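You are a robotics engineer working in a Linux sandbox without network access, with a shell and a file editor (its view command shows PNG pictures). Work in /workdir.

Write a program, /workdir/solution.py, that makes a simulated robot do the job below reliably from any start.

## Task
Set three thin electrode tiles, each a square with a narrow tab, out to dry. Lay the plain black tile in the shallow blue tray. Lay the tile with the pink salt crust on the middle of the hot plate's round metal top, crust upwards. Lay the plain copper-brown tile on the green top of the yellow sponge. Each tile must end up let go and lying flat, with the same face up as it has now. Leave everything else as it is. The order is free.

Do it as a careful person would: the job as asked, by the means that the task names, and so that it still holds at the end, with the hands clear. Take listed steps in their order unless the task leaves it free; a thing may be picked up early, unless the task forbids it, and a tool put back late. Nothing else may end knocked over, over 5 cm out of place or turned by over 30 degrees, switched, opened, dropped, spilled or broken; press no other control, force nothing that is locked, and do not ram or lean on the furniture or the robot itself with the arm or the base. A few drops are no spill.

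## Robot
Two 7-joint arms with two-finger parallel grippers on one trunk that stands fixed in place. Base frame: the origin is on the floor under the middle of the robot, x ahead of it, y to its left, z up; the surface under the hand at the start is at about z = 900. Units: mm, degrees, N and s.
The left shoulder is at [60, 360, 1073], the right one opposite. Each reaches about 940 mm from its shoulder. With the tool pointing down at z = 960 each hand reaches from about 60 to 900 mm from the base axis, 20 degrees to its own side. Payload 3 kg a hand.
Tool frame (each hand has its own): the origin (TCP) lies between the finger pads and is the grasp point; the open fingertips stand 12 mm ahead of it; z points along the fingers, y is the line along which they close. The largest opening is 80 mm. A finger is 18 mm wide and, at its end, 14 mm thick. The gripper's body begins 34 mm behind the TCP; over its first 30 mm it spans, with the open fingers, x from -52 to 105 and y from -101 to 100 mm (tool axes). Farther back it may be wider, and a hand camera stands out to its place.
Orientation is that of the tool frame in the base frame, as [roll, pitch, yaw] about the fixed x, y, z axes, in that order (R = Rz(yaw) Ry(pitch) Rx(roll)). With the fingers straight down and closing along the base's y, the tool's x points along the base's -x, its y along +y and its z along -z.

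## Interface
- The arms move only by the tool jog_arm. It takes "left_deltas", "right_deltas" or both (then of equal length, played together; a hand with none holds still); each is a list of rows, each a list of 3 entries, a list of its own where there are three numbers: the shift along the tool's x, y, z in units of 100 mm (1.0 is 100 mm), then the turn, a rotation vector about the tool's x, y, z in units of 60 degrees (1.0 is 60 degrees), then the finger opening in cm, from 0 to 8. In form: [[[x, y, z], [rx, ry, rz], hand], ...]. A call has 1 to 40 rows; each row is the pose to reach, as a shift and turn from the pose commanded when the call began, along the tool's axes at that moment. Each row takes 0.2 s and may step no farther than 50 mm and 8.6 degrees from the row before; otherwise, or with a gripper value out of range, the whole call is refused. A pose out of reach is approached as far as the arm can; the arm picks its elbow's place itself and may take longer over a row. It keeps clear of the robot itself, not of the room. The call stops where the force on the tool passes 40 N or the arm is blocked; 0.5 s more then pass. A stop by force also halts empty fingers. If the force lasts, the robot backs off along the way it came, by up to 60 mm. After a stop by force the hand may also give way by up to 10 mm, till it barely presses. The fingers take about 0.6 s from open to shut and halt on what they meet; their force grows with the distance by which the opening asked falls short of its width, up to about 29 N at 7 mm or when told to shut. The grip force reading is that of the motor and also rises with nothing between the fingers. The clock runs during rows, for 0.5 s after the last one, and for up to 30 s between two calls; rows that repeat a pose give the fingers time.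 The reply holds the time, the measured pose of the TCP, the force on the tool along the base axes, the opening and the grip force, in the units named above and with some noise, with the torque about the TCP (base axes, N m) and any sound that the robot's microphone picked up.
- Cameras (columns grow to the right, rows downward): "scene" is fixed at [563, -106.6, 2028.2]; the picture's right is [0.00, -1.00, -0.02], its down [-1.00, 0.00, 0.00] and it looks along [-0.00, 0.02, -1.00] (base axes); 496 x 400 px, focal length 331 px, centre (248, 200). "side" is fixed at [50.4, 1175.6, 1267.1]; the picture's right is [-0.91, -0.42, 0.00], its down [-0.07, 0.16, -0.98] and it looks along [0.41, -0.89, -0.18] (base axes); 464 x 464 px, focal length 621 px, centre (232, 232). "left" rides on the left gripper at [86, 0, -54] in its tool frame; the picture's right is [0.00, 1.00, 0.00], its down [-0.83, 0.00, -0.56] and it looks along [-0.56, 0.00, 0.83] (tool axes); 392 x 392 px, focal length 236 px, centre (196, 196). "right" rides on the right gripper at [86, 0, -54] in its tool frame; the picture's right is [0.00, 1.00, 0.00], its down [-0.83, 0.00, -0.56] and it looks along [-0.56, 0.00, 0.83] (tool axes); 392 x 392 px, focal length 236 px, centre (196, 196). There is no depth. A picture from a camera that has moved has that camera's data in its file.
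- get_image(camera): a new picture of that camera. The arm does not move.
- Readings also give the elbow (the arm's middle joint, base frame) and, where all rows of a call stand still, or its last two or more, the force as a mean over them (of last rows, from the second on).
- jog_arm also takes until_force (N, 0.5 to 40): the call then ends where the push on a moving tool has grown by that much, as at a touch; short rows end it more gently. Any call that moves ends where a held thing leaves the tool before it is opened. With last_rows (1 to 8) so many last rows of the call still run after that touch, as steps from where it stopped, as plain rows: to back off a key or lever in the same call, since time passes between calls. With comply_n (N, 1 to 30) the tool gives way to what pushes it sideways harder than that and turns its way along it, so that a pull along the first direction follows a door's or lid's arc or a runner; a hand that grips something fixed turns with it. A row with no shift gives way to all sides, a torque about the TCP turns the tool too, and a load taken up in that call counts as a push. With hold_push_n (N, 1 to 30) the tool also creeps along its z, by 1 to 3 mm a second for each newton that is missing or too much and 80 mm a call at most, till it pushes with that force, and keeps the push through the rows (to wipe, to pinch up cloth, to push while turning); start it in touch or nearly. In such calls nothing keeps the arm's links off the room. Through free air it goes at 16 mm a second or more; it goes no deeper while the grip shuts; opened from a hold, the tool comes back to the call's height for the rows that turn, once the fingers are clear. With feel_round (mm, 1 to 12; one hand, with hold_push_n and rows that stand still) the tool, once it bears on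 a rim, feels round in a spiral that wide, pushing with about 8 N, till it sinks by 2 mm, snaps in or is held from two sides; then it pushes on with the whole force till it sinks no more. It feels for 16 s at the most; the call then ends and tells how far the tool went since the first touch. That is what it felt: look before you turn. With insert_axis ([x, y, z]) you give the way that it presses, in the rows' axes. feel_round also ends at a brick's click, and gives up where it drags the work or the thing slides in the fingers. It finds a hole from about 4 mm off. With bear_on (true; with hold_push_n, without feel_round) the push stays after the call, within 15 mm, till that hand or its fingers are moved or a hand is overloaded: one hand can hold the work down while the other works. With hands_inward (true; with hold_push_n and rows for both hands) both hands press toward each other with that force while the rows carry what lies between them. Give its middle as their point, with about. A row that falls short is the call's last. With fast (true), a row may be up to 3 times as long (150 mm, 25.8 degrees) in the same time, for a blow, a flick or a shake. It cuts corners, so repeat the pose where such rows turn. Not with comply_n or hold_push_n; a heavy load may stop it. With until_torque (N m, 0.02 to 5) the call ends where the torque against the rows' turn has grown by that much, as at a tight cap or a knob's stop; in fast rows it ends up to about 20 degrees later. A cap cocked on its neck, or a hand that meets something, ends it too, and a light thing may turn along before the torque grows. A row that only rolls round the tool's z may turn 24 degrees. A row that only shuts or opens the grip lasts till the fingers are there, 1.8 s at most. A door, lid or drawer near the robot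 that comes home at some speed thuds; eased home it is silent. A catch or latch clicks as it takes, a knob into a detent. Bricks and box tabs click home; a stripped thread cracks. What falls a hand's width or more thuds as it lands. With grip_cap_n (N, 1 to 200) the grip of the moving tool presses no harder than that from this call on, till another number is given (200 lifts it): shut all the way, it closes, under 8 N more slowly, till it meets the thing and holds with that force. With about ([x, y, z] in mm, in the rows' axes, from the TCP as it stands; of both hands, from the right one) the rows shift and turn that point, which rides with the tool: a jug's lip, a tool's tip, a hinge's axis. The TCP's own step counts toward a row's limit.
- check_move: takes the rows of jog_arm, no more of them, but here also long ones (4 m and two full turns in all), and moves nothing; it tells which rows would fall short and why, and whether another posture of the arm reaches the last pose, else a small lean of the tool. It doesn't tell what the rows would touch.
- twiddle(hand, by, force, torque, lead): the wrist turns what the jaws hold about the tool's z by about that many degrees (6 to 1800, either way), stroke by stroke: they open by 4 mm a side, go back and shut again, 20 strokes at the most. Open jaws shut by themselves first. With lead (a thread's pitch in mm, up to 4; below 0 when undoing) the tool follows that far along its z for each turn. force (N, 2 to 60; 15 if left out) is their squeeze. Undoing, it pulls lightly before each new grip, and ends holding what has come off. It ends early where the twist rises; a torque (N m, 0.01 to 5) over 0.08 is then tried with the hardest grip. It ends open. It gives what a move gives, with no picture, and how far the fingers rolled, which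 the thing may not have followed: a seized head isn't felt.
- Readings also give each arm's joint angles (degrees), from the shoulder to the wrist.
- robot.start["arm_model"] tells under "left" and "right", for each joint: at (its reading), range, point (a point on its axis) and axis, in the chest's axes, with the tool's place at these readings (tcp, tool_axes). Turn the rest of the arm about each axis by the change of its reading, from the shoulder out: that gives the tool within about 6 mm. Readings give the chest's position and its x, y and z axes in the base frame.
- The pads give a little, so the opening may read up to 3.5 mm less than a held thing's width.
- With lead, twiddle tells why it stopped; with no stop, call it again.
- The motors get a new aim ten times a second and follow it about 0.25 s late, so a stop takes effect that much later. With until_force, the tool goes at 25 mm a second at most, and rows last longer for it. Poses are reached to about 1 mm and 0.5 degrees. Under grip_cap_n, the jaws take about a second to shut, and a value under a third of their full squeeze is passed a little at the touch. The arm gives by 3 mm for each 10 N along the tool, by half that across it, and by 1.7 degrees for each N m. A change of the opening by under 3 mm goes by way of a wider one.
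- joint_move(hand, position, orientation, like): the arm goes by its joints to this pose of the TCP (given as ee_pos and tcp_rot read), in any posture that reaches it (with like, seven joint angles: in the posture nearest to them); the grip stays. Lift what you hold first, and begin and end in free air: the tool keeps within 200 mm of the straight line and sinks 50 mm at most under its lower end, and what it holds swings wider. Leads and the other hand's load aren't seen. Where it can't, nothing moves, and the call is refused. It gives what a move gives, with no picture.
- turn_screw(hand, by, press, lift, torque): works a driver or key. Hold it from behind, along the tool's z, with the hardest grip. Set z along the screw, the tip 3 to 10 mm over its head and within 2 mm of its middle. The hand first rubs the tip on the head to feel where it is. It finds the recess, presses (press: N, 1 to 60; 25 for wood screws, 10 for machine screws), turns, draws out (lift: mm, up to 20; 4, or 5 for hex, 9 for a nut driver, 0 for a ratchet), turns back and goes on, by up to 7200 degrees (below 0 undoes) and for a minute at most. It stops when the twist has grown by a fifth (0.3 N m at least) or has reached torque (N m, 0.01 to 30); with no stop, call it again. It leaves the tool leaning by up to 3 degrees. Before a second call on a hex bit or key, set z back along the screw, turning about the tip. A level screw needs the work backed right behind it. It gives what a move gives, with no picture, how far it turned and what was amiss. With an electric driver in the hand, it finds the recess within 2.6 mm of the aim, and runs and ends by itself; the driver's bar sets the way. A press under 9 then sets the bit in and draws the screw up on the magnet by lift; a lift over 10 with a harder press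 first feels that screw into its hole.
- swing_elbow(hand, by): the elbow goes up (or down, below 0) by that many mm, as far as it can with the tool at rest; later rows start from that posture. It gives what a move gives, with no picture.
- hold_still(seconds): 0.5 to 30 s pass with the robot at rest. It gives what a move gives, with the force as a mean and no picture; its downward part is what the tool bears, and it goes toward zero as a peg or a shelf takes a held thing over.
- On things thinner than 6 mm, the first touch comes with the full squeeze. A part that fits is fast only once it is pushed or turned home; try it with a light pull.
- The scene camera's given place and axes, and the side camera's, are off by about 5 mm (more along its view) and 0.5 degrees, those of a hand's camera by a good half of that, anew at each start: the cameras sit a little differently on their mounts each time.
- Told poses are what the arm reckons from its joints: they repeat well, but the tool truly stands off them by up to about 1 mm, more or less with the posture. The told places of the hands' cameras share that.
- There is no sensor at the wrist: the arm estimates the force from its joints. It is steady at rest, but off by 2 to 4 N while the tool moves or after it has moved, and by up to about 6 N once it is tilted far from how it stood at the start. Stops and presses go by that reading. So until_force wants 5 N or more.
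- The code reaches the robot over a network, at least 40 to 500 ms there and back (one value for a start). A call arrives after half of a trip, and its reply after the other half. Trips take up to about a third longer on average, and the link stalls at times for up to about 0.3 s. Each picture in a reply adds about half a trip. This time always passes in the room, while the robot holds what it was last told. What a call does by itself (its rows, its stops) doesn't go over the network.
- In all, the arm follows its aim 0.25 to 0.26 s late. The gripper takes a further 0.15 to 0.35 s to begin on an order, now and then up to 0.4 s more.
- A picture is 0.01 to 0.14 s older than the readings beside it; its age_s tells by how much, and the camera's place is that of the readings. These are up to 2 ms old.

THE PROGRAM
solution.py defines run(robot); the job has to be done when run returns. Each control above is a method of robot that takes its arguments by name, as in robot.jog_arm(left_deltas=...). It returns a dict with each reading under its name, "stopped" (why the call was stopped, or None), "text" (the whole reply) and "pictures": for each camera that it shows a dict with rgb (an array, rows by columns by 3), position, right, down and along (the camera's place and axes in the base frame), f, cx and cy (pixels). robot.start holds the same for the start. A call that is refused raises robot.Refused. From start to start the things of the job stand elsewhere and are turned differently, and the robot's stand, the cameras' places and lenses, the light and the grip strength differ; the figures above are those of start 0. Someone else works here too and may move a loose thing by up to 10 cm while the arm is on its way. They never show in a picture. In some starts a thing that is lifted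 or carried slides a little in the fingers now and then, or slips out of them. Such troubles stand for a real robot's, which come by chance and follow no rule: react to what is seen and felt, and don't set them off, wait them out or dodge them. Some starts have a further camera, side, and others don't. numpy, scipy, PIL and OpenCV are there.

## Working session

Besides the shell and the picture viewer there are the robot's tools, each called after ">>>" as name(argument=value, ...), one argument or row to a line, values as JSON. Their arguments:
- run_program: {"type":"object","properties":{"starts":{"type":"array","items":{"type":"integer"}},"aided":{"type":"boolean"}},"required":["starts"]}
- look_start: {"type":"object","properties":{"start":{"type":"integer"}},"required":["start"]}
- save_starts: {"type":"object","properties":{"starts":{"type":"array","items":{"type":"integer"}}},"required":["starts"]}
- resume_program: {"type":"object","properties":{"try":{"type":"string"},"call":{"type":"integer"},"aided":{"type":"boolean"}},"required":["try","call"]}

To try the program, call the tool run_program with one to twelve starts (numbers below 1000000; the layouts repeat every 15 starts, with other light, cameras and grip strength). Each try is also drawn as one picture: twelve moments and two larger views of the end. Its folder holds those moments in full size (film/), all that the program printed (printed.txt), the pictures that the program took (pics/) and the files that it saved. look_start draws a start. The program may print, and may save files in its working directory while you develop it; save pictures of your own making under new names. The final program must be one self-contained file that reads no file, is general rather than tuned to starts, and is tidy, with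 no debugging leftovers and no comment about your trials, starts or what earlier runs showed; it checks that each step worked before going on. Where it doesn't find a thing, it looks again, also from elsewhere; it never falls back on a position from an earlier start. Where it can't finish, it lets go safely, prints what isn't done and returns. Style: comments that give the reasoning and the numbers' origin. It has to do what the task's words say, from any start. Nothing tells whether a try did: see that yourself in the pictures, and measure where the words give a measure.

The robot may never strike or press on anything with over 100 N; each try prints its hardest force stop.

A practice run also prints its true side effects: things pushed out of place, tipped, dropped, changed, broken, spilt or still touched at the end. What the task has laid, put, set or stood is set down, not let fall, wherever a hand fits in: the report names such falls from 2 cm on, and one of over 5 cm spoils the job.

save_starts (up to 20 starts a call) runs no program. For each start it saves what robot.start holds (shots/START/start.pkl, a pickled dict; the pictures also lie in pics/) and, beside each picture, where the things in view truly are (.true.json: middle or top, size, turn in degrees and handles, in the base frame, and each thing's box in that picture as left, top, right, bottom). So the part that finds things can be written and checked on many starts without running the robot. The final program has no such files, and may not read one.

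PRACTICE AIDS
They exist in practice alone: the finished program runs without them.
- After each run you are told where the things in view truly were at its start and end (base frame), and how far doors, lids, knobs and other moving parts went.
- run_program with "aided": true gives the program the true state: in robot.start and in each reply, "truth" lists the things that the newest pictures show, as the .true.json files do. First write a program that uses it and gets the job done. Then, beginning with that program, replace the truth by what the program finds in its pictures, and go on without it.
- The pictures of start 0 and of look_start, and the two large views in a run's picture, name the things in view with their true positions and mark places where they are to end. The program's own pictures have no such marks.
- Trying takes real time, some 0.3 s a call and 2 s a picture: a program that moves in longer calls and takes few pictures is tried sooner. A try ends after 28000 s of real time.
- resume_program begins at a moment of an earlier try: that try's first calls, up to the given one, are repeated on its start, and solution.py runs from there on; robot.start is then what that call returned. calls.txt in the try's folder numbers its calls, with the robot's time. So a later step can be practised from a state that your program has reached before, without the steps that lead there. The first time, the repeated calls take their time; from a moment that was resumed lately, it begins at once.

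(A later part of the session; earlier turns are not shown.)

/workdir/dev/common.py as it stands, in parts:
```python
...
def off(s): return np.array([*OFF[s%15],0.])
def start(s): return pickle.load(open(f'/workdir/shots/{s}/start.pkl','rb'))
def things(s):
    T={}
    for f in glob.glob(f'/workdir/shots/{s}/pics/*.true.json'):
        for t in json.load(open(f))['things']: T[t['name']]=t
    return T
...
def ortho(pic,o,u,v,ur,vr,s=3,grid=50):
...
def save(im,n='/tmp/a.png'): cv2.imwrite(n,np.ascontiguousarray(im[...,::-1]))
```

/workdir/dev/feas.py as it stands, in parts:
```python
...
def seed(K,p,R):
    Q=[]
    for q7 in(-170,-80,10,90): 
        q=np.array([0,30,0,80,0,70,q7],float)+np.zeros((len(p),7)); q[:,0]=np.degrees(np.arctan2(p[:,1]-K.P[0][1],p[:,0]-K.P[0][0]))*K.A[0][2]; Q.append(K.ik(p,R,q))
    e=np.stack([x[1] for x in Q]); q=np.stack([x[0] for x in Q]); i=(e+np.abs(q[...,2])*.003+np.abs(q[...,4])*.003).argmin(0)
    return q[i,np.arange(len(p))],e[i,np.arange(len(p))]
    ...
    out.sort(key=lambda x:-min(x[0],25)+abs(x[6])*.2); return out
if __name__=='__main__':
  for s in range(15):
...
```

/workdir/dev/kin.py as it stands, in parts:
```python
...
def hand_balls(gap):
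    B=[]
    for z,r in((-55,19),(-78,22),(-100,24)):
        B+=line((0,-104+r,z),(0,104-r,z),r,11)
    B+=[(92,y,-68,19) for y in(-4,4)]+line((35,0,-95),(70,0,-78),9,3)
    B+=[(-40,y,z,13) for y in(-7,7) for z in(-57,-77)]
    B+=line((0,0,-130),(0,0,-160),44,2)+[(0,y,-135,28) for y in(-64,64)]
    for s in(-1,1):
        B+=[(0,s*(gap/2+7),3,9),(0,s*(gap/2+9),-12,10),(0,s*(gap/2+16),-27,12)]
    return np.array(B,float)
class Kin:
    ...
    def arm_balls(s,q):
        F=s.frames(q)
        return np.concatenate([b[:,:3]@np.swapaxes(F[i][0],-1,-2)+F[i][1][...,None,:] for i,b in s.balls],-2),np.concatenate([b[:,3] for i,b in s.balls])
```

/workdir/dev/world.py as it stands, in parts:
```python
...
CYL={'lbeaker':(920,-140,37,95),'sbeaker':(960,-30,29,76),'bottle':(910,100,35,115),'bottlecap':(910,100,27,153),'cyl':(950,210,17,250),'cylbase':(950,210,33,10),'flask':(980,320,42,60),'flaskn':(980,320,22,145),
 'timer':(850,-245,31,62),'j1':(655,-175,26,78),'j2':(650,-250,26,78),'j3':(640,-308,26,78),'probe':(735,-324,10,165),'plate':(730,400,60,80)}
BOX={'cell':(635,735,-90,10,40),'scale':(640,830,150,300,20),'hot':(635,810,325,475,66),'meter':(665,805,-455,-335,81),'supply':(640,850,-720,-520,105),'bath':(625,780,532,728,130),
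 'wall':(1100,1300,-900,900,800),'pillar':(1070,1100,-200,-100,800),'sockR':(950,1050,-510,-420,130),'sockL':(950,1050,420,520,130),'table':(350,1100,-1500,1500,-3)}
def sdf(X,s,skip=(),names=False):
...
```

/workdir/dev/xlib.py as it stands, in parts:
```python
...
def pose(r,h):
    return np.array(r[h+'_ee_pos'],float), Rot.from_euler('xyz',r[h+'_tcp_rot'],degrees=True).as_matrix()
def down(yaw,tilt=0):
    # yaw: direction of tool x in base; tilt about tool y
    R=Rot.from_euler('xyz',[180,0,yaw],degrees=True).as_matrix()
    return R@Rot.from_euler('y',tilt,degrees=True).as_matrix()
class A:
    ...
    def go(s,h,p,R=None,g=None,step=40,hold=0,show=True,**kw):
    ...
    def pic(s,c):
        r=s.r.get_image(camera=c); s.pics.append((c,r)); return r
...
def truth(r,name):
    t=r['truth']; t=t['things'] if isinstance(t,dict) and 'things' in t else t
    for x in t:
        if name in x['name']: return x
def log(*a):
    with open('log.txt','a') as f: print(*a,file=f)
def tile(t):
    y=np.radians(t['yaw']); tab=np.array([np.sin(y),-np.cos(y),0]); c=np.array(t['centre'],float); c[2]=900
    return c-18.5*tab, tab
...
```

```bash
cd /workdir/dev; cat > e8.py <<'E'
def run(robot):
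    a=A(robot); h='right'; n='copper'
    a.go('left',[330,520,1150],down(180),show=False)
    def aim(tilt):
        t=truth(a.pic(h),n) or truth(a.pic('scene'),n); a.pics.clear()
        sq,u=tile(t); y=np.degrees(np.arctan2(u[1],u[0]))
        R=max([down(y,tilt),down(y+180,tilt)],key=lambda R:R[:,0]@[-1,.3,0])
        return sq+4.3*u-(12*R[:,2]-(8.5*R[:,0] if tilt else 0)),R
    def st(r): return '%.1f F%.0f g%.1f/%.0f%s |'%(r[h+'_ee_pos'][2],r[h+'_ft_force'][2],r[h+'_finger_gap'],r[h+'_gripper_force'],' STOP' if r['stopped'] and 'passed' in r['stopped'] else '')
    g,R=aim(0); a.go(h,g+[0,0,110],R,g=80,show=False,hold=1)
    for k in range(20):
        tilt=(6,12,20,30,0)[k%5]; c1=(12,200)[k//5%2]
        for _ in range(3):
            g,R=aim(tilt); a.go(h,g+[0,0,10],R,g=72,show=False,hold=1,grip_cap_n=200)
            if k>0 or np.linalg.norm(aim(tilt)[0]-g)<3: break
        r=a.go(h,g+[0,0,-8],R,step=2,until_force=5,show=False); s='dz %.1f '%(r[h+'_ee_pos'][2]-g[2])
        p=pose(r,h)[0]; a.cmd[h]=(p,R)
        for _ in range(3):
            r=a.go(h,p,R,g=0,hold=5,grip_cap_n=5,show=False); s+=st(r)
            if not r['stopped']: break
        r=a.go(h,p-[0,0,3],R,step=2,hold=1,show=False)
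        r=a.go(h,p-[0,0,3],R,hold=4,grip_cap_n=c1,show=False); s+=st(r)
        T=Rot.from_euler('z',25,degrees=True).as_matrix()
        for j,(q,RR) in enumerate([(p+[0,0,15],R),(p+[0,-40,20],T@R),(p+[0,0,15],R),(p+[0,-40,20],T@R),(p+[0,0,15],R)]):
            r=a.go(h,q,RR,step=(5,30,30,30,30)[j],show=False)
            if r[h+'_finger_gap']<55 or r['stopped']: s+=' DROP %d'%j; break
        else:
            s+=' tilt %s'%truth(a.pic(h),n)['tilt']; a.go(h,p+[0,0,2],R,step=10,show=False)
        log(tilt,c1,s)
        a.go(h,a.cmd[h][0],g=80,hold=3,show=False,grip_cap_n=200); a.go(h,p+[0,0,50],R,show=False)
E
cat xlib.py e8.py > ../solution.py
```

```text
(no output)
```

>>> run_program(
  starts=[2,5,8],
  aided=true,
)

```text
start 2: the program ran to its end; ended at 425 s after 262 calls; force stops 1, the hardest at 40 N; side effects: none; picture: runs/010_start2/film.png
truly, at the start (base frame, mm): graphite electrode middle [772.0, 45.0, 901.0], turned 92.0 degrees; parts tray middle [434.0, 264.0, 911.0], turned -116.0 degrees; salt-crusted titanium electrode middle [627.0, 137.0, 900.0], turned -98.0 degrees; hot plate top [680.0, 450.0, 980.0], turned -90.0 degrees; copper electrode middle [415.0, -92.0, 900.0], turned -23.0 degrees; sponge middle [409.0, -379.0, 916.0]; yellow screw cap middle [605.0, -125.0, 971.0], turned -90.0 degrees; red screw cap middle [600.0, -200.0, 971.0], turned -90.0 degrees; white screw cap middle [590.0, -258.0, 971.0], turned -90.0 degrees; yellow buffer jar middle [605.0, -125.0, 937.0], turned -90.0 degrees; red buffer jar middle [600.0, -200.0, 937.0], turned -90.0 degrees; heat knob middle [576.0, 410.0, 932.0], turned to 0.0 degrees (shut 0.0, open 270.0); meter probe middle [685.0, -274.0, 985.0], turned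 -90.0 degrees; thumb nut middle [595.0, -30.0, 933.0], turned -90.0 degrees; sample jar middle [590.0, -258.0, 937.0], turned -90.0 degrees; hot plate middle [673.0, 450.0, 940.0], turned -90.0 degrees
truly, at the end (base frame, mm): graphite electrode middle [772.0, 45.0, 901.0], turned 92.0 degrees; parts tray middle [434.0, 264.0, 911.0], turned -116.0 degrees; salt-crusted titanium electrode middle [627.0, 137.0, 900.0], turned -98.0 degrees; hot plate top [680.0, 450.0, 980.0], turned -90.0 degrees; copper electrode middle [429.0, -249.0, 900.0], turned 78.0 degrees; sponge middle [409.0, -379.0, 916.0]; white screw cap middle [590.0, -258.0, 971.0], turned -90.0 degrees; sample jar middle [590.0, -258.0, 937.0], turned -90.0 degrees; red screw cap middle [600.0, -200.0, 971.0], turned -90.0 degrees; red buffer jar middle [600.0, -200.0, 937.0], turned -90.0 degrees; yellow screw cap middle [605.0, -125.0, 971.0], turned -90.0 degrees; yellow buffer jar middle [605.0, -125.0, 937.0], turned -90.0 degrees; meter probe middle [685.0, -274.0, 985.0], turned -90.0 degrees; thumb nut middle [595.0, -30.0, 933.0], turned -90.0 degrees; acidity meter middle [685.0, -330.0, 940.0], turned -90.0 degrees; stained titanium electrode middle [616.0, 10.0, 922.0], turned -90.0 degrees
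truly, parts that move: heat knob turns from 0 (shut) to 270 (open) degrees: 0 at the start, 0 to 0 on the way, 0 at the end; bath time knob turns from 0 (shut) to 270 (open) degrees: 0 at the start, 0 to 0 on the way, 0 at the end; current knob turns from 0 (shut) to 270 (open) degrees: 0 at the start, 0 to 0 on the way, 0 at the end

start 5: the program ran to its end; ended at 361 s after 270 calls; force stops 0; side effects: none; picture: runs/010_start5/film.png
truly, at the start (base frame, mm): graphite electrode middle [798.0, -72.0, 901.0], turned -163.0 degrees; parts tray middle [492.0, 287.0, 911.0], turned -173.0 degrees; salt-crusted titanium electrode middle [677.0, 87.0, 900.0], turned -98.0 degrees; hot plate top [730.0, 400.0, 980.0], turned -90.0 degrees; copper electrode middle [422.0, -5.0, 900.0], turned -103.0 degrees; sponge middle [467.0, -444.0, 916.0]; yellow screw cap middle [655.0, -175.0, 971.0], turned -90.0 degrees; red screw cap middle [650.0, -250.0, 971.0], turned -90.0 degrees; white screw cap middle [640.0, -308.0, 971.0], turned -90.0 degrees; yellow buffer jar middle [655.0, -175.0, 937.0], turned -90.0 degrees; red buffer jar middle [650.0, -250.0, 937.0], turned -90.0 degrees; sample jar middle [640.0, -308.0, 937.0], turned -90.0 degrees; thumb nut middle [645.0, -80.0, 933.0], turned -90.0 degrees; meter probe middle [735.0, -324.0, 985.0], turned -90.0 degrees; tube fitting middle [685.0, -90.0, 912.0], turned -90.0 degrees; thumb nut middle [725.0, -80.0, 933.0], turned -90.0 degrees
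truly, at the end (base frame, mm): graphite electrode middle [798.0, -72.0, 901.0], turned -163.0 degrees; parts tray middle [492.0, 287.0, 911.0], turned -173.0 degrees; salt-crusted titanium electrode middle [677.0, 87.0, 900.0], turned -98.0 degrees; hot plate top [730.0, 400.0, 980.0], turned -90.0 degrees; copper electrode middle [425.0, -143.0, 900.0], turned -29.0 degrees; sponge middle [467.0, -444.0, 916.0]; thumb nut middle [645.0, -80.0, 933.0], turned -90.0 degrees; yellow screw cap middle [655.0, -175.0, 971.0], turned -90.0 degrees; yellow buffer jar middle [655.0, -175.0, 937.0], turned -90.0 degrees; red screw cap middle [650.0, -250.0, 971.0], turned -90.0 degrees; red buffer jar middle [650.0, -250.0, 937.0], turned -90.0 degrees; thumb nut middle [645.0, 0.0, 933.0], turned -90.0 degrees; stained titanium electrode middle [666.0, -40.0, 922.0], turned -90.0 degrees; cell window frame middle [685.0, -40.0, 924.0], turned -90.0 degrees; spare cell block middle [685.0, -40.0, 919.0], turned -90.0 degrees; white screw cap middle [640.0, -308.0, 971.0], turned -90.0 degrees
truly, parts that move: bench scale tare button slides from 0 (shut) to 2 (open) mm: -0 at the start, -0 to -0 on the way, -0 at the end

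start 8: the program ran to its end; ended at 383 s after 258 calls; force stops 2, the hardest at 40 N; side effects: none; picture: runs/010_start8/film.png
truly, at the start (base frame, mm): graphite electrode middle [733.0, -71.0, 901.0], turned -101.0 degrees; parts tray middle [453.0, 4.0, 911.0], turned -176.0 degrees; salt-crusted titanium electrode middle [577.0, 38.0, 900.0], turned -98.0 degrees; hot plate top [630.0, 350.0, 980.0], turned -90.0 degrees; copper electrode middle [415.0, -180.0, 900.0], turned 29.0 degrees; sponge middle [446.0, -449.0, 916.0]; red screw cap middle [550.0, -300.0, 971.0], turned -90.0 degrees; yellow screw cap middle [555.0, -225.0, 971.0], turned -90.0 degrees; white screw cap middle [540.0, -358.0, 971.0], turned -90.0 degrees; blue bottle cap middle [810.0, 50.0, 1040.0], turned -175.0 degrees; bench scale middle [635.0, 175.0, 909.0], turned -90.0 degrees; bench scale tare button middle [561.0, 126.0, 919.0], slid to -0.0 (shut 0.0, open 2.0); red buffer jar middle [550.0, -300.0, 937.0], turned -90.0 degrees; yellow buffer jar middle [555.0, -225.0, 937.0], turned -90.0 degrees; meter probe middle [635.0, -374.0, 985.0], turned -90.0 degrees; sample jar middle [540.0, -358.0, 937.0], turned -90.0 degrees
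truly, at the end (base frame, mm): graphite electrode middle [733.0, -71.0, 901.0], turned -101.0 degrees; parts tray middle [453.0, 4.0, 911.0], turned -176.0 degrees; salt-crusted titanium electrode middle [577.0, 38.0, 900.0], turned -98.0 degrees; hot plate top [630.0, 350.0, 980.0], turned -90.0 degrees; copper electrode middle [400.0, -232.0, 900.0], turned 113.0 degrees; sponge middle [446.0, -449.0, 916.0]; yellow screw cap middle [555.0, -225.0, 971.0], turned -90.0 degrees; yellow buffer jar middle [555.0, -225.0, 937.0], turned -90.0 degrees; red screw cap middle [550.0, -300.0, 971.0], turned -90.0 degrees; red buffer jar middle [550.0, -300.0, 937.0], turned -90.0 degrees; thumb nut middle [545.0, -130.0, 933.0], turned -90.0 degrees; white screw cap middle [540.0, -358.0, 971.0], turned -90.0 degrees; sample jar middle [540.0, -358.0, 937.0], turned -90.0 degrees; tube fitting middle [585.0, -140.0, 912.0], turned -90.0 degrees; thumb nut middle [545.0, -50.0, 933.0], turned -90.0 degrees; stained titanium electrode middle [566.0, -90.0, 922.0], turned -90.0 degrees
truly, parts that move: bench scale tare button slides from 0 (shut) to 2 (open) mm: -0 at the start, -0 to -0 on the way, -0 at the end; bath time knob turns from 0 (shut) to 270 (open) degrees: 0 at the start, 0 to 0 on the way, 0 at the end; meter power key slides from 0 (shut) to 2 (open) mm: -0 at the start, -0 to -0 on the way, -0 at the end
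```

```bash
cd /workdir; for s in 2 5 8; do echo == $s; sort -n -s -k1,1 runs/010_start$s/log.txt | cut -c1-140; done
```

```text
== 2
0 12 dz 1.0 913.2 F1 g61.5/5 |913.1 F8 g61.2/11 | tilt 0
0 200 dz 1.1 913.2 F1 g61.5/6 |913.1 F12 g60.9/38 | tilt 0
0 12 dz 1.0 913.2 F-0 g61.5/5 |912.9 F11 g61.2/11 | DROP 2
0 200 dz 1.2 913.3 F0 g61.8/5 |912.9 F7 g60.9/37 | tilt 0
6 12 dz 0.8 913.6 F1 g61.5/6 |913.5 F8 g61.2/11 | DROP 1
6 200 dz 1.2 914.0 F-0 g61.5/6 |913.7 F9 g60.9/38 | DROP 1
6 12 dz 1.2 914.0 F-0 g61.5/7 |913.7 F8 g61.2/11 | DROP 2
6 200 dz 1.1 913.9 F-0 g61.5/8 |913.7 F7 g60.9/38 | DROP 0
12 12 dz 0.7 914.3 F1 g61.5/5 |914.2 F8 g61.2/11 | tilt 0
12 200 dz 1.1 914.6 F1 g61.5/6 |914.5 F9 g60.9/38 | DROP 1
12 12 dz 1.2 914.9 F-0 g61.5/7 |914.4 F8 g61.5/8 | tilt 0
12 200 dz 1.2 914.6 F-0 g61.5/4 |914.2 F8 g60.9/38 | DROP 0
20 12 dz 0.9 915.1 F1 g61.5/5 |915.1 F8 g61.2/11 | tilt 0
20 200 dz 1.4 915.6 F1 g61.5/5 |915.0 F8 g60.9/38 | tilt 0
20 12 dz 1.0 915.2 F0 g61.5/6 |915.2 F8 g61.2/11 | DROP 2
20 200 dz 1.0 915.2 F0 g61.5/6 |915.1 F8 g60.9/39 | tilt 0
30 12 dz 1.1 915.7 F2 g61.5/5 |915.4 F7 g61.2/11 | DROP 3
30 200 dz 1.3 916.0 F-1 g61.5/5 |915.7 F9 g60.9/37 | tilt 0
30 12 dz 0.9 915.6 F1 g61.8/3 |915.7 F9 g61.2/10 | tilt 0
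30 200 dz 1.1 915.7 F1 g61.5/6 |915.4 F9 g60.9/38 | tilt 0
== 5
0 12 dz 0.3 912.3 F0 g61.7/4 |912.2 F8 g61.4/10 | DROP 0
0 200 dz 0.2 912.2 F2 g61.7/4 |912.3 F7 g61.0/20 | tilt 0
0 12 dz 0.4 912.4 F1 g61.9/2 |912.1 F8 g61.4/10 | DROP 0
0 200 dz 0.3 912.3 F0 g61.7/4 |912.2 F7 g61.0/21 | tilt 0
6 12 dz 0.5 913.3 F1 g61.7/4 |912.8 F7 g61.2/11 | tilt 0
6 200 dz 0.3 913.1 F0 g61.7/4 |913.1 F6 g61.0/20 | tilt 0
6 12 dz 0.3 913.1 F1 g61.7/4 |913.0 F6 g61.2/11 | tilt 0
6 200 dz 0.6 913.4 F1 g61.7/4 |913.0 F8 g61.0/20 | DROP 2
12 12 dz 0.5 914.0 F1 g61.7/4 |913.9 F8 g61.2/11 | tilt 0
12 200 dz 0.5 914.0 F-0 g61.4/5 |913.8 F6 g61.0/21 | DROP 0
12 12 dz 0.4 913.9 F-0 g61.7/3 |914.0 F6 g61.2/10 | tilt 0
12 200 dz 0.3 913.9 F2 g61.7/4 |913.8 F7 g61.0/20 | tilt 0
20 12 dz 0.4 914.6 F1 g61.7/3 |914.5 F8 g61.2/10 | tilt 0
20 200 dz 0.7 914.9 F1 g61.7/4 |914.8 F7 g61.0/21 | tilt 0
20 12 dz 0.4 914.6 F1 g61.7/4 |914.7 F7 g61.2/12 | tilt 0
20 200 dz 0.4 914.6 F1 g61.7/4 |914.6 F8 g61.0/20 | tilt 0
30 12 dz 0.4 915.0 F2 g61.7/3 |915.0 F9 g61.2/11 | DROP 2
30 200 dz 0.6 915.2 F3 g61.7/3 |915.1 F8 g61.0/21 | tilt 0
30 12 dz 0.5 915.2 F1 g61.7/4 |915.2 F8 g61.2/10 | DROP 1
30 200 dz 0.4 915.0 F2 g61.7/4 |915.0 F9 g61.0/20 | DROP 3
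== 8
0 12 dz 0.6 912.6 F2 g61.5/7 |912.4 F10 g61.3/12 | DROP 2
0 200 dz 0.5 912.6 F1 g61.6/5 |912.6 F4 g60.8/40 | tilt 0
0 12 dz 0.7 912.6 F1 g61.6/5 |912.5 F8 g61.3/12 | tilt 0
0 200 dz 4.5 916.5 F-0 g0.0/4 |913.9 F2 g0.0/3 | DROP 0
6 12 dz 0.7 913.4 F1 g61.5/6 |913.2 F7 g61.3/11 | DROP 0
6 200 dz 0.7 913.5 F1 g61.6/4 |913.1 F7 g60.8/40 | tilt 0
6 12 dz 0.7 913.4 F1 g61.5/6 |913.2 F7 g61.3/12 | tilt 0
6 200 dz 0.4 913.2 F-1 g61.6/4 |913.3 F6 g60.8/40 | DROP 1
12 12 dz 0.7 914.2 F3 g61.5/5 |914.1 F10 g61.3/12 | DROP 4
12 200 dz 0.4 913.9 F1 g61.5/6 |913.9 F8 g60.8/41 | DROP 2
12 12 dz 0.6 914.1 F3 g61.5/5 |913.9 F9 g61.3/12 | tilt 0
12 200 dz 0.6 914.1 F2 g61.5/6 |913.9 F8 g60.8/41 | tilt 0
20 12 dz 0.6 914.8 F2 g61.5/8 |914.7 F9 g61.5/8 | DROP 0
20 200 dz 0.7 915.0 F1 g61.5/5 |914.7 F7 g60.8/40 | DROP 1
20 12 dz 0.4 914.7 F1 g61.5/6 |914.7 F7 g61.3/12 | tilt 0
20 200 dz 0.5 914.7 F0 g61.5/8 |914.6 F7 g60.8/41 | DROP 0
30 12 dz 0.6 915.3 F1 g61.3/8 |915.0 F9 g61.5/9 | tilt 0
30 200 dz 0.5 915.1 F2 g61.5/6 |915.0 F9 g60.8/41 | tilt 0
30 12 dz 0.7 915.3 F1 g61.5/6 |915.1 F8 g61.3/12 | DROP 1
30 200 dz 0.7 915.3 F1 g61.6/5 |915.1 F9 g60.8/40 | tilt 0
```

```bash
cd /workdir/dev; cat > v5.py <<'E'
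from common import *
P=pickle.load(open('/workdir/runs/004_start6/pics.pkl','rb'))
ims=[r['pictures'][c]['rgb'] for c,r in P[1:]]
for c,r in P[1:]: print(c,np.round(r['pictures'][c]['position']))
rows=[np.hstack(ims[i:i+4]) for i in (0,4,8)]
save(np.vstack(rows))
E
python v5.py
```

```text
right [ 491. -248. 1194.]
right [ 491. -173. 1194.]
right [ 490.  -98. 1194.]
right [ 491.  -23. 1193.]
right [ 490.   51. 1193.]
right [ 581.   52. 1194.]
right [ 580.  -23. 1194.]
right [ 581.  -98. 1194.]
right [ 581. -173. 1194.]
right [ 581. -249. 1194.]
right [ 634. -248. 1193.]
right [ 634. -174. 1193.]
right [ 634.  -98. 1194.]
right [ 633.  -23. 1194.]
right [ 633.    6. 1192.]
```

View /tmp/a.png

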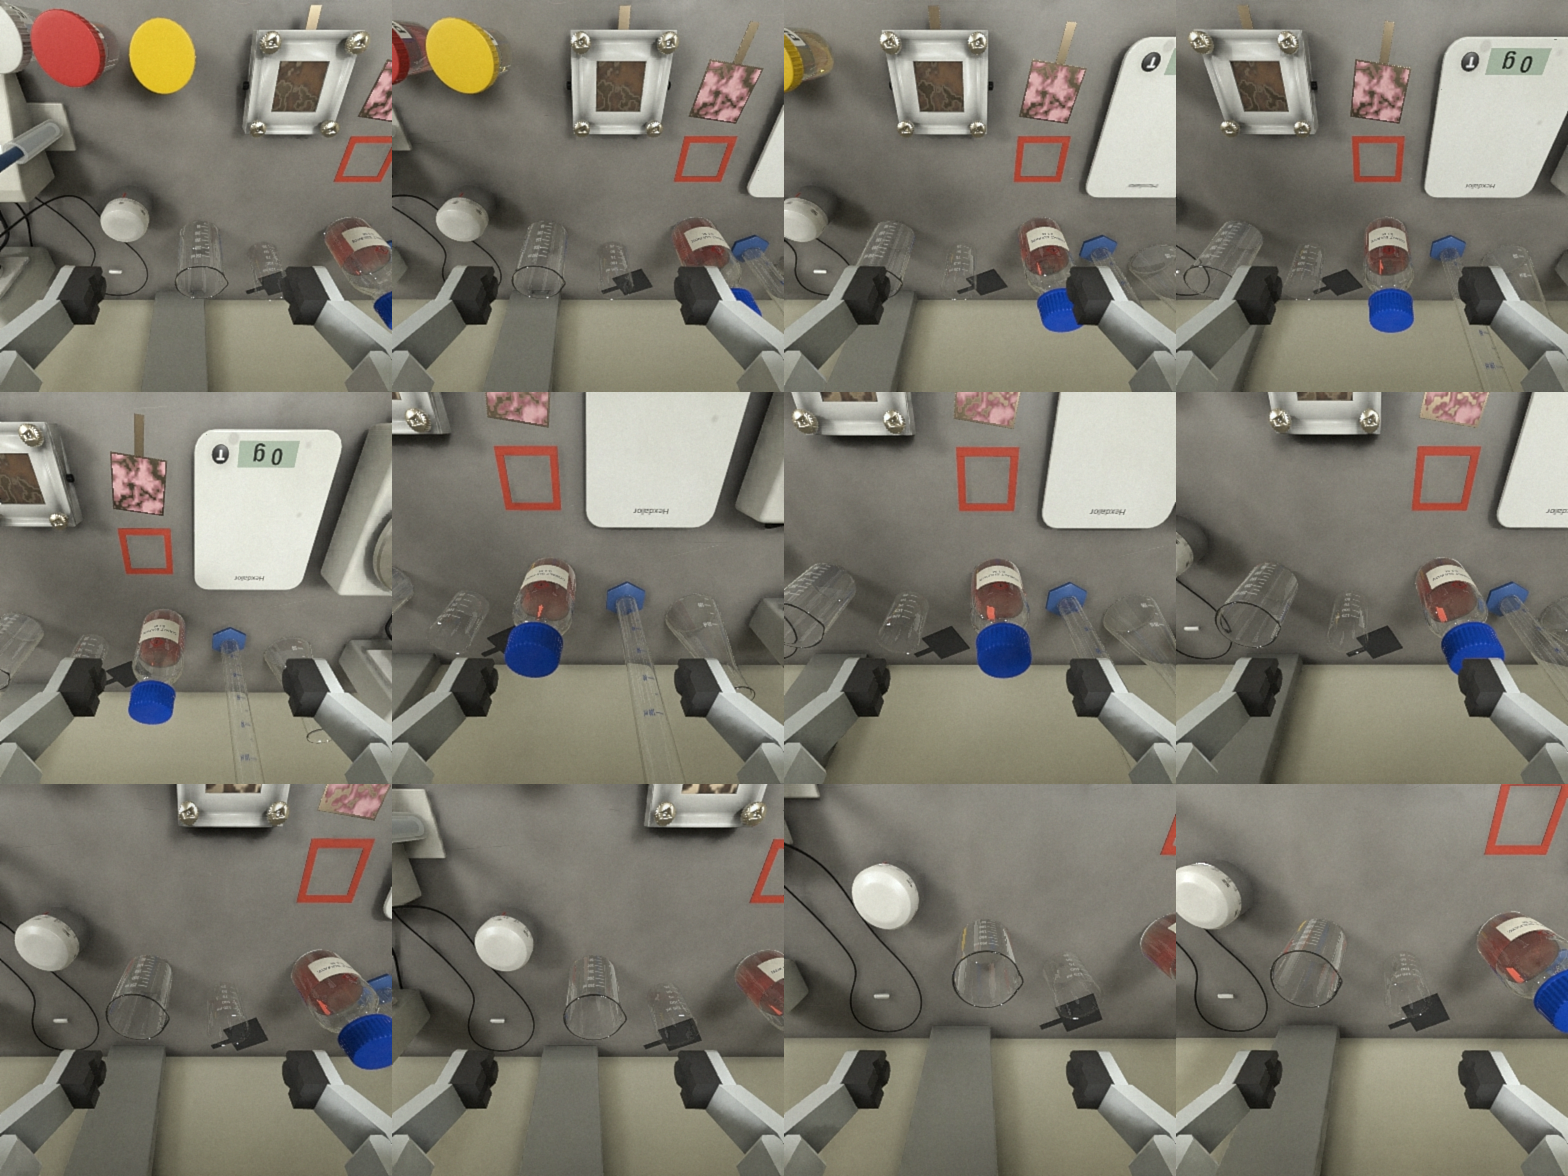

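```bash
cd /workdir/dev; sed -i "s/'pillar':(1070,1100,-200,-100,800)/'pillar':(1075,1100,-235,-135,800)/" world.py; sed -i 's/return np.array(B,float)$/return np.array(B,float)+[0,0,3,0]*(np.arange(len(B))<len(B)-6)[:,None]/' kin.py
cat > feas2.py <<'E'
from feas import *
def presses(t):
    y=np.radians(t['yaw']); u=np.array([np.sin(y),-np.cos(y),0]); v=np.array([-u[1],u[0],0]); c=np.array(t['centre'],float); c[2]=903; sq=c-18.5*u
    C=[]
    pts=[sq+a*u+b*v for a in(-22,0,22) for b in(-22,0,22)]+[sq+45*u,sq+60*u]
    for i,p in enumerate(pts):
        for ya in range(0,360,15):
            for tilt in range(-30,46,15):
              for roll in(-30,-15,0,15,30):
                R=down(ya,tilt)@Rot.from_euler('x',roll,degrees=True).as_matrix()
                K=np.array([[x,y,12] for x in(-9,9) for y in(-14,14)])@R.T; low=K[K[:,2]<K[:,2].min()+.1].mean(0)
                C.append(('press',i,ya,(tilt,roll),0,p-low,R))
    return C
def ev(s,C,n=400):
    st=start(s); out=[]
    p=np.array([c[5] for c in C]); R=np.array([c[6] for c in C]); H=hand_balls(0)
    X=H[:,:3]@np.swapaxes(R,1,2)+p[:,None]; D,N=sdf(X,s,(),True); D=D-H[...,3:4]; D[:,-6:,-1]=99; dh=D.min(1)
    I=np.argsort(-dh.min(1))[:n]; C=[C[i] for i in I]; p=p[I]; R=R[I]; dh=dh[I]
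    for h in('left','right'):
        K=Kin(st,h); q,e=seed(K,p,R); X,r=K.arm_balls(q); da=(sdf(X,s,(),True)[0]-r[:,None]).min(1); d=np.minimum(da,dh)
        for i,c in enumerate(C):
            if e[i]<1 and q[i,3]>48: out.append((round(d[i].min()),N[d[i].argmin()],h,*c[1:4],round(q[i,3])))
    out.sort(key=lambda x:-x[0]); return out
if __name__=='__main__':
  for s in (1,6,14):
    o=ev(s,presses(things(s)['graphite electrode']),1200); print(s,len([x for x in o if x[0]>5]))
    for x in o[:8]: print('   ',x)
    print('  no roll',[x for x in o if x[5][1]==0][:4])
E
time python feas2.py
```

```text
1 6
    (9, 'lbeaker', 'right', 0, 195, (-15, 0), 56)
    (9, 'pillar', 'right', 0, 195, (-15, -15), 53)
    (9, 'table', 'right', 0, 180, (-15, -30), 61)
    (8, 'lbeaker', 'right', 1, 180, (-15, -30), 71)
    (7, 'lbeaker', 'right', 0, 195, (-15, 15), 56)
    (6, 'lbeaker', 'right', 4, 195, (-15, -30), 53)
    (5, 'lbeaker', 'right', 2, 315, (-30, 30), 64)
    (4, 'lbeaker', 'right', 0, 315, (15, 30), 77)
  no roll [(9, 'lbeaker', 'right', 0, 195, (-15, 0), 56), (1, 'timer', 'right', 2, 75, (45, 0), 76), (-5, 'lbeaker', 'right', 0, 315, (30, 0), 58), (-6, 'lbeaker', 'right', 1, 195, (-15, 0), 66)]
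6 0
    (0, 'sbeaker', 'right', 7, 165, (-30, -15), 48)
    (-1, 'sbeaker', 'right', 3, 255, (0, 30), 53)
    (-2, 'sbeaker', 'right', 0, 270, (0, 30), 60)
    (-4, 'sbeaker', 'right', 1, 195, (-30, 0), 52)
    (-4, 'sbeaker', 'right', 9, 225, (-30, 30), 54)
    (-5, 'lbeaker', 'right', 10, 135, (-30, -30), 52)
    (-5, 'wall', 'right', 1, 15, (30, 0), 52)
    (-5, 'sbeaker', 'right', 4, 180, (-30, -15), 53)
  no roll [(-4, 'sbeaker', 'right', 1, 195, (-30, 0), 52), (-5, 'wall', 'right', 1, 15, (30, 0), 52), (-8, 'sbeaker', 'right', 1, 180, (-30, 0), 49), (-8, 'sbeaker', 'right', 1, 0, (30, 0), 49)]
14 0
    (2, 'bottlecap', 'left', 9, 210, (0, 15), 50)
    (2, 'bottlecap', 'left', 9, 120, (0, -15), 51)
    (1, 'bottlecap', 'left', 6, 225, (0, 15), 53)
    (1, 'bottlecap', 'left', 6, 45, (0, -15), 53)
    (1, 'bottlecap', 'left', 10, 105, (0, -15), 61)
    (1, 'sbeaker', 'left', 10, 285, (0, 15), 61)
    (0, 'bottle', 'left', 10, 195, (0, 15), 51)
    (-1, 'bottle', 'left', 9, 105, (15, -30), 67)
  no roll [(-3, 'bottlecap', 'left', 9, 195, (-15, 0), 58), (-3, 'bottlecap', 'left', 9, 15, (15, 0), 58), (-4, 'bottlecap', 'left', 6, 210, (-15, 0), 54), (-4, 'bottlecap', 'left', 6, 330, (15, 0), 59)]
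real	0m4.930s
user	0m4.772s
sys	0m0.320s
```

```bash
cd /workdir/dev; cat > feas3.py <<'E'
from feas import *
rng=np.random.default_rng(0)
def frame(t):
    y=np.radians(t['yaw']); u=np.array([np.sin(y),-np.cos(y),0]); v=np.array([-u[1],u[0],0]); c=np.array(t['centre'],float); c[2]=903; return c-18.5*u,u,v
def build(Z,sq,u,v):
    # a,b,yaw,tilt,roll,gap
    a=np.clip(Z[:,0],-26,64); b=np.clip(Z[:,1],-26,26)*(a<26); gap=np.clip(Z[:,5],0,80)
    R=Rot.from_euler('xyz',np.c_[180+0*a,0*a,Z[:,2]],degrees=True).as_matrix()@Rot.from_euler('YX',np.clip(Z[:,3:5],-55,55),degrees=True).as_matrix()
    low=np.c_[-9*np.tanh(R[:,2,0]*30),-(gap/2+14)*np.sign(R[:,2,1]),12+0*a]
    p=sq+a[:,None]*u+b[:,None]*v-(R@low[...,None])[...,0]
    return p,R,gap
H0=hand_balls(0); H1=hand_balls(80)
def score(s,p,R,gap,K,skip=()):
    H=H0+(H1-H0)*gap[:,None,None]/80
    X=H[...,:3]@np.swapaxes(R,1,2)+p[:,None]; D,N=sdf(X,s,skip,True); D=D-H[...,3:4]; D[:,-6:,-1]=99; dh=D.min(1)
    q,e=seed(K,p,R); X,r=K.arm_balls(q); da=(sdf(X,s,skip,True)[0]-r[:,None]).min(1); d=np.minimum(da,dh)
    return d.min(1)-e*2-np.maximum(0,48-q[:,3]),[N[i] for i in d.argmin(1)],q
def opt(s,t,h,skip=()):
    K=Kin(start(s),h); f=frame(t)
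    Z=rng.uniform([-26,-26,0,-50,-50,0],[64,26,360,50,50,80],(30000,6)); Z[:,5]=80*(Z[:,5]>25)
    p,R,gap=build(Z,*f); H=H0+(H1-H0)*gap[:,None,None]/80
    X=H[:,:-6,:3]@np.swapaxes(R,1,2)+p[:,None]; d=np.concatenate([(sdf(X[i:i+3000],s,skip)-H[i:i+3000,:-6,3]).min(1) for i in range(0,len(X),3000)])
    Z=Z[np.argsort(-d)[:1200]]; S,N,q=score(s,*build(Z,*f),K,skip); I=np.argsort(-S)[:40]; Z=Z[I];S=S[I];N=[N[i] for i in I]
    for it in range(12):
        Y=np.repeat(Z,8,0)+rng.normal(size=(320,6))*[6,6,5,4,4,10]*(1-it/15); T,M,q=score(s,*build(Y,*f),K,skip)
        for i in range(40):
            j=i*8+T[i*8:i*8+8].argmax()
            if T[j]>S[i]: S[i]=T[j];Z[i]=Y[j];N[i]=M[j]
    for i in np.argsort(-S)[:5]: print(s,h,round(S[i],1),N[i],np.round(Z[i]))
if __name__=='__main__':
  for s,h in((1,'right'),(6,'right'),(6,'left'),(14,'left'),(14,'right')): opt(s,things(s)['graphite electrode'],h)
E
time python feas3.py
```

```text
1 right 20.2 pillar [-33.  -1. 332.  -7.  -1.  93.]
1 right 19.8 lbeaker [-38. -15. 324.   6.  -0.  76.]
1 right 19.8 lbeaker [-29.  12. 335.   1.  -0.  83.]
1 right 18.7 pillar [-26.  10. 335.  -9.  -0.  83.]
1 right 18.5 pillar [-23.  -5. 182.  -8.  14. 123.]
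6 right 10.0 sbeaker [-16.  11. 189. -29. -31.  80.]
6 right 9.1 sbeaker [-11.   4. 188. -27. -27.  91.]
6 right 9.0 bottlecap [ -8.   4. 190. -28. -24.  81.]
6 right 8.6 sbeaker [ -7.  17. 176. -28. -40.  80.]
6 right 8.0 sbeaker [ 38.  -6. 158. -27. -33.  83.]
6 left -23.3 bottle [-34. -28.  85.  -6. -62.  56.]
6 left -27.3 table [-35. -31. 195. -24.  54. -29.]
6 left -27.3 bottle [-28.  -7.  11.  34. -53.  15.]
6 left -30.8 bottlecap [-22. -29. 138. -41.   0.  94.]
6 left -32.1 bottle [-39. -15. 330.  43.  32.  98.]
14 left 13.7 bottle [ 55.  -4. 193.   3.  27.  84.]
14 left 13.2 bottlecap [ 56.  -8. 194.   3.  27. 102.]
14 left 12.9 bottlecap [ 59. -35. 193.   0.  26.  88.]
14 left 11.3 bottle [ 57.   2. 196.   4.  24.  56.]
14 left 10.9 bottlecap [ 60.  26. 291. -13.  41.  86.]
14 right -48.3 sbeaker [ 65. -18. 299. -11.  52.  56.]
14 right -50.0 table [ 63. -12. 313.  -2.  58.  63.]
14 right -51.0 sbeaker [ 64. -10. 284. -28.  55.  60.]
14 right -55.9 bottle [ 79. -17. 288.   2.  56.  64.]
14 right -56.1 sbeaker [ 68.  18. 292. -17.  55.  90.]
real	0m15.391s
user	0m15.390s
sys	0m0.192s
```

```bash
cd /workdir/dev; cat > sweep.py <<'E'
from common import *
import sys,time
from world import CYL
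from scipy import ndimage as ndi
def P34(p):
    K=np.array([[p['f'],0,p['cx']-.5],[0,p['f'],p['cy']-.5],[0,0,1]]); R=np.array([p['right'],p['down'],p['along']],float)
    return K@np.c_[R,-R@np.array(p['position'],float)]
def field(p,sg=.8,si=.8,k=2.5):
    im=cv2.GaussianBlur(np.sqrt(p['rgb'].astype('f4')+8),(0,0),sg)
    gx=cv2.Sobel(im,-1,1,0)/8; gy=cv2.Sobel(im,-1,0,1)/8
    # luminance + weaker chroma
    M=np.array([[1,1,1],[.5,-.5,0],[.25,.25,-.5]],'f4').T
    gx=gx@M; gy=gy@M
    a,b,c=[cv2.GaussianBlur(x.sum(-1),(0,0),si) for x in(gx*gx,gx*gy,gy*gy)]
    n=np.median(a+c)
    z=((a-c)+2j*b)/(a+c+k*n)       # image double-angle of gradient
    ang=np.angle(z)/2; u,v=np.meshgrid(np.arange(im.shape[1]),np.arange(im.shape[0]))
    l=np.stack([np.cos(ang),np.sin(ang),-(np.cos(ang)*u+np.sin(ang)*v)],-1)@P34(p)[:,:3]   # normal of the plane through camera and edge
    flat=np.abs(z)*np.exp(2j*np.arctan2(l[...,1],l[...,0]))
    # vertical edges
    nad=P34(p)[:,2]; d=(nad[0]-u*nad[2])+1j*(nad[1]-v*nad[2]); up=-(z*np.conj(d/np.abs(d))**2).real
    ok=np.ones(u.shape,'f4'); ok[(v>255)&((u<112)|(u>278))]=0; ok[:2]=ok[-2:]=0; ok[:,:2]=ok[:,-2:]=0
    return np.stack([flat.real*ok,flat.imag*ok,up*ok,ok],-1).astype('f4')
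def sweep(pics,x0,x1,y0,y1,zs,res=2,**kw):
    nx,ny=int((x1-x0)/res),int((y1-y0)/res); V=np.zeros((len(zs),nx,ny,4),'f4')
    for p in pics:
        F=field(p,**kw); P=P34(p)
        for i,z in enumerate(zs):
            H=P@np.array([[0,res,x0],[res,0,y0],[0,0,z],[0,0,1.]])
            V[i]+=cv2.warpPerspective(F,H,(ny,nx),flags=cv2.INTER_LINEAR|cv2.WARP_INVERSE_MAP)
    return V
if __name__=='__main__':
  out=[]
  for s in(1,6,14):
    P=pickle.load(open(f'/workdir/runs/004_start{s}/pics.pkl','rb')); pics=[r['pictures'][c] for c,r in P[1:]]
    o=off(s); zs=np.arange(900,1120,3.); t=time.time(); x0,y0=620+o[0],-360+o[1]
    V=sweep(pics,x0,1130+o[0],y0,400+o[1],zs); print(time.time()-t)
    n=V[...,3]; S=np.hypot(V[...,0],V[...,1])/(n+2); U=V[...,2]/(n+2); S[n<5]=0; U[n<5]=0
    U=ndi.uniform_filter1d(U,9,0)
    row=[]
    for A,th in((S,.42),(U,.3)):
        top=((A>th)*(zs-890)[:,None,None]).max(0); im=cv2.applyColorMap(np.uint8(np.clip(top*1.15,0,255)),cv2.COLORMAP_TURBO)[...,::-1].copy(); im[top==0]=0
        im=cv2.resize(im,None,fx=2,fy=2,interpolation=0)
        for k,(x,y,r,h) in CYL.items(): cv2.circle(im,(int(y+360),int(x-620)),2,(255,255,255),-1)
        row.append(im[::-1,::-1])
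    out.append(np.hstack(row))
  save(np.vstack(out))
E
python sweep.py
```

```text
1.4716391563415527
1.3884329795837402
1.3343381881713867
```

View /tmp/a.png

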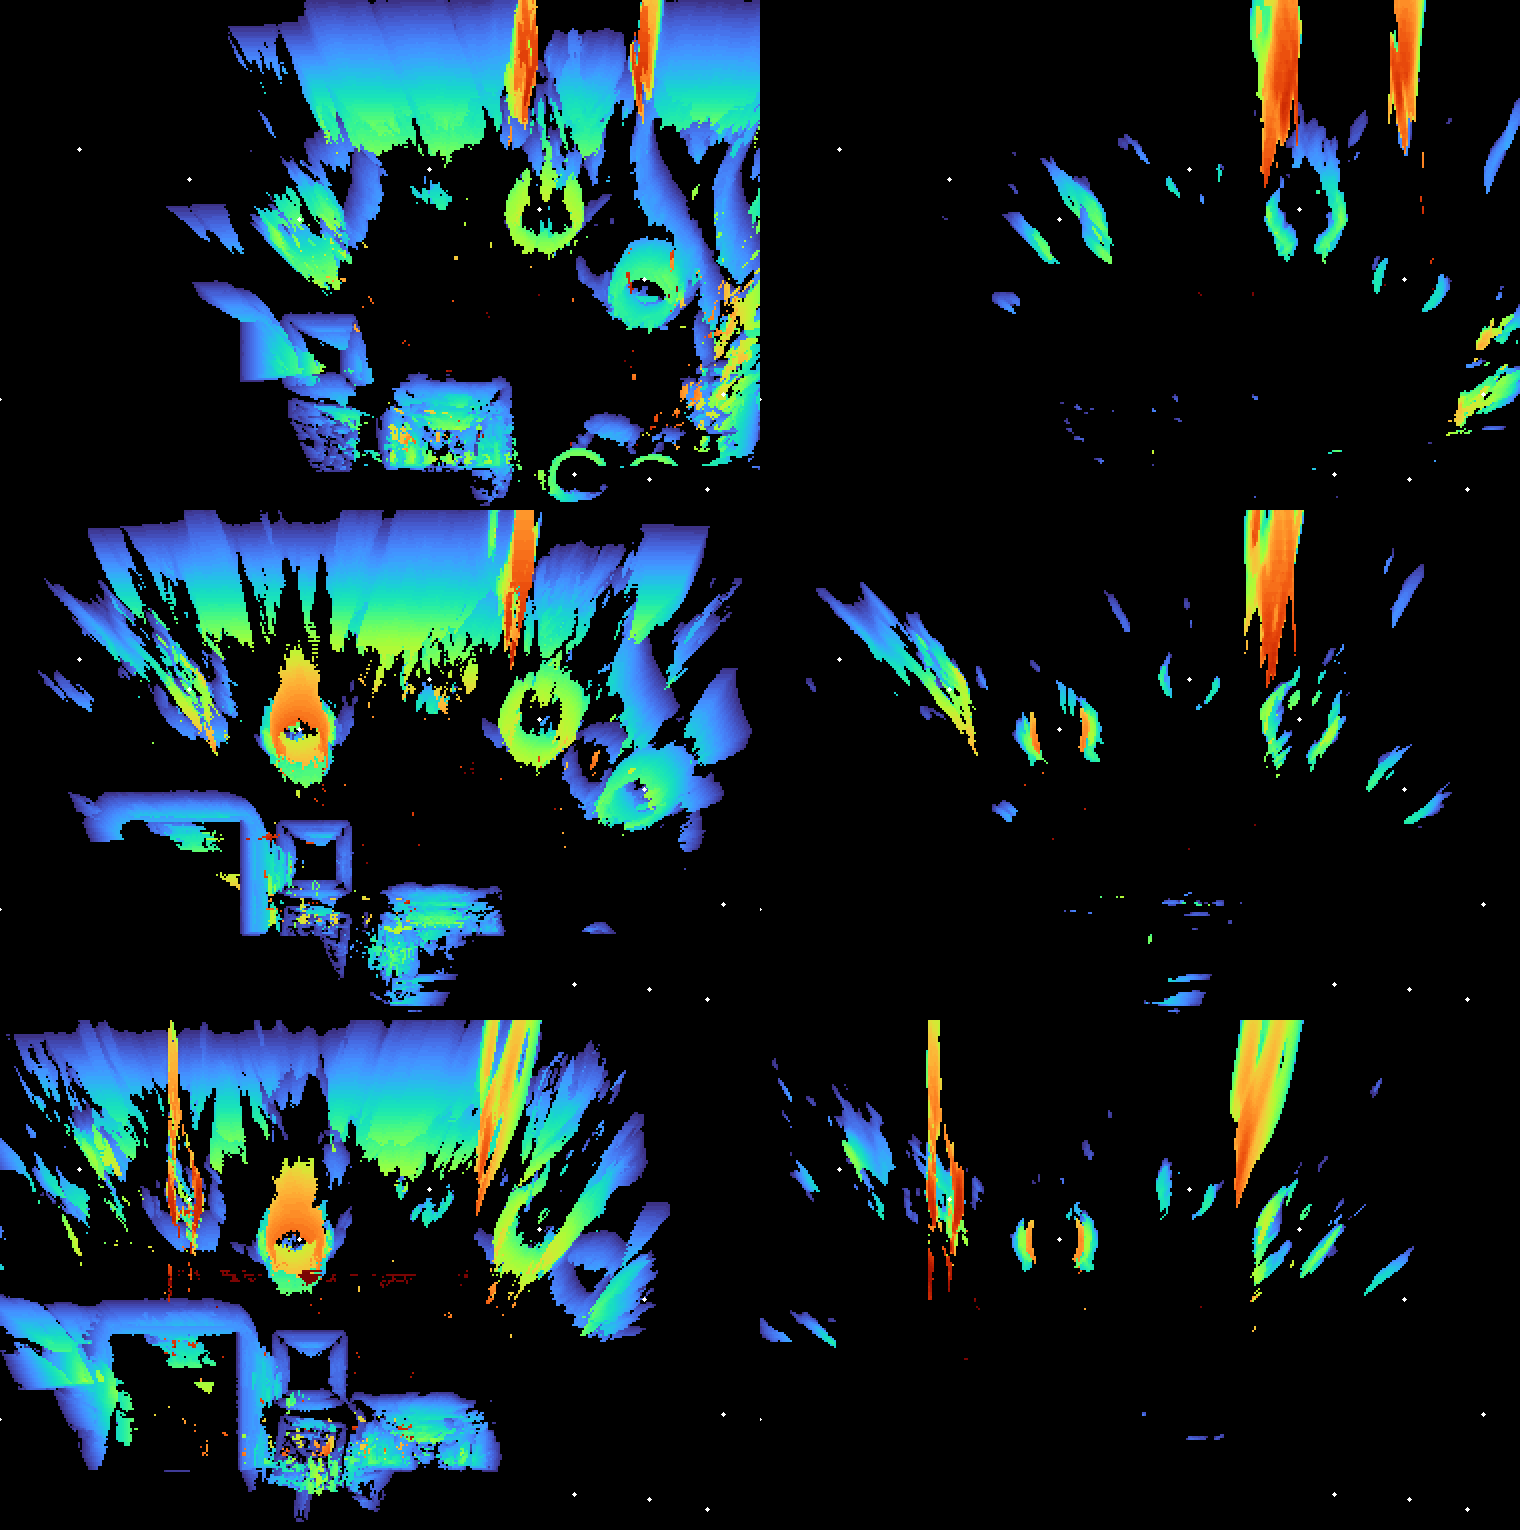

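```bash
cd /workdir/dev; cat > v6.py <<'E'
from sweep import *
rows=[]
for s in(1,6,14):
    P=pickle.load(open(f'/workdir/runs/004_start{s}/pics.pkl','rb')); pics=[r['pictures'][c] for c,r in P[1:]]; o=off(s)
    ims=[ortho(p,o+[960,-30,976],[0,-1,0],[-1,0,0],(-50,50),(-50,50),s=2.4,grid=0).astype('f4') for p in pics]
    def st(a): 
        m=np.median(a); return np.uint8(np.clip((a-m)*4+128,0,255))
    d=[np.linalg.norm(np.array(p['position'])-o-[960,-30,976]) for p in pics]; I=np.argsort(d)
    rows.append(np.hstack([st(np.median(ims,0))]+[st(ims[i]) for i in I[:5]]))
save(np.vstack(rows))
E
python v6.py
```

```text
(no output)
```

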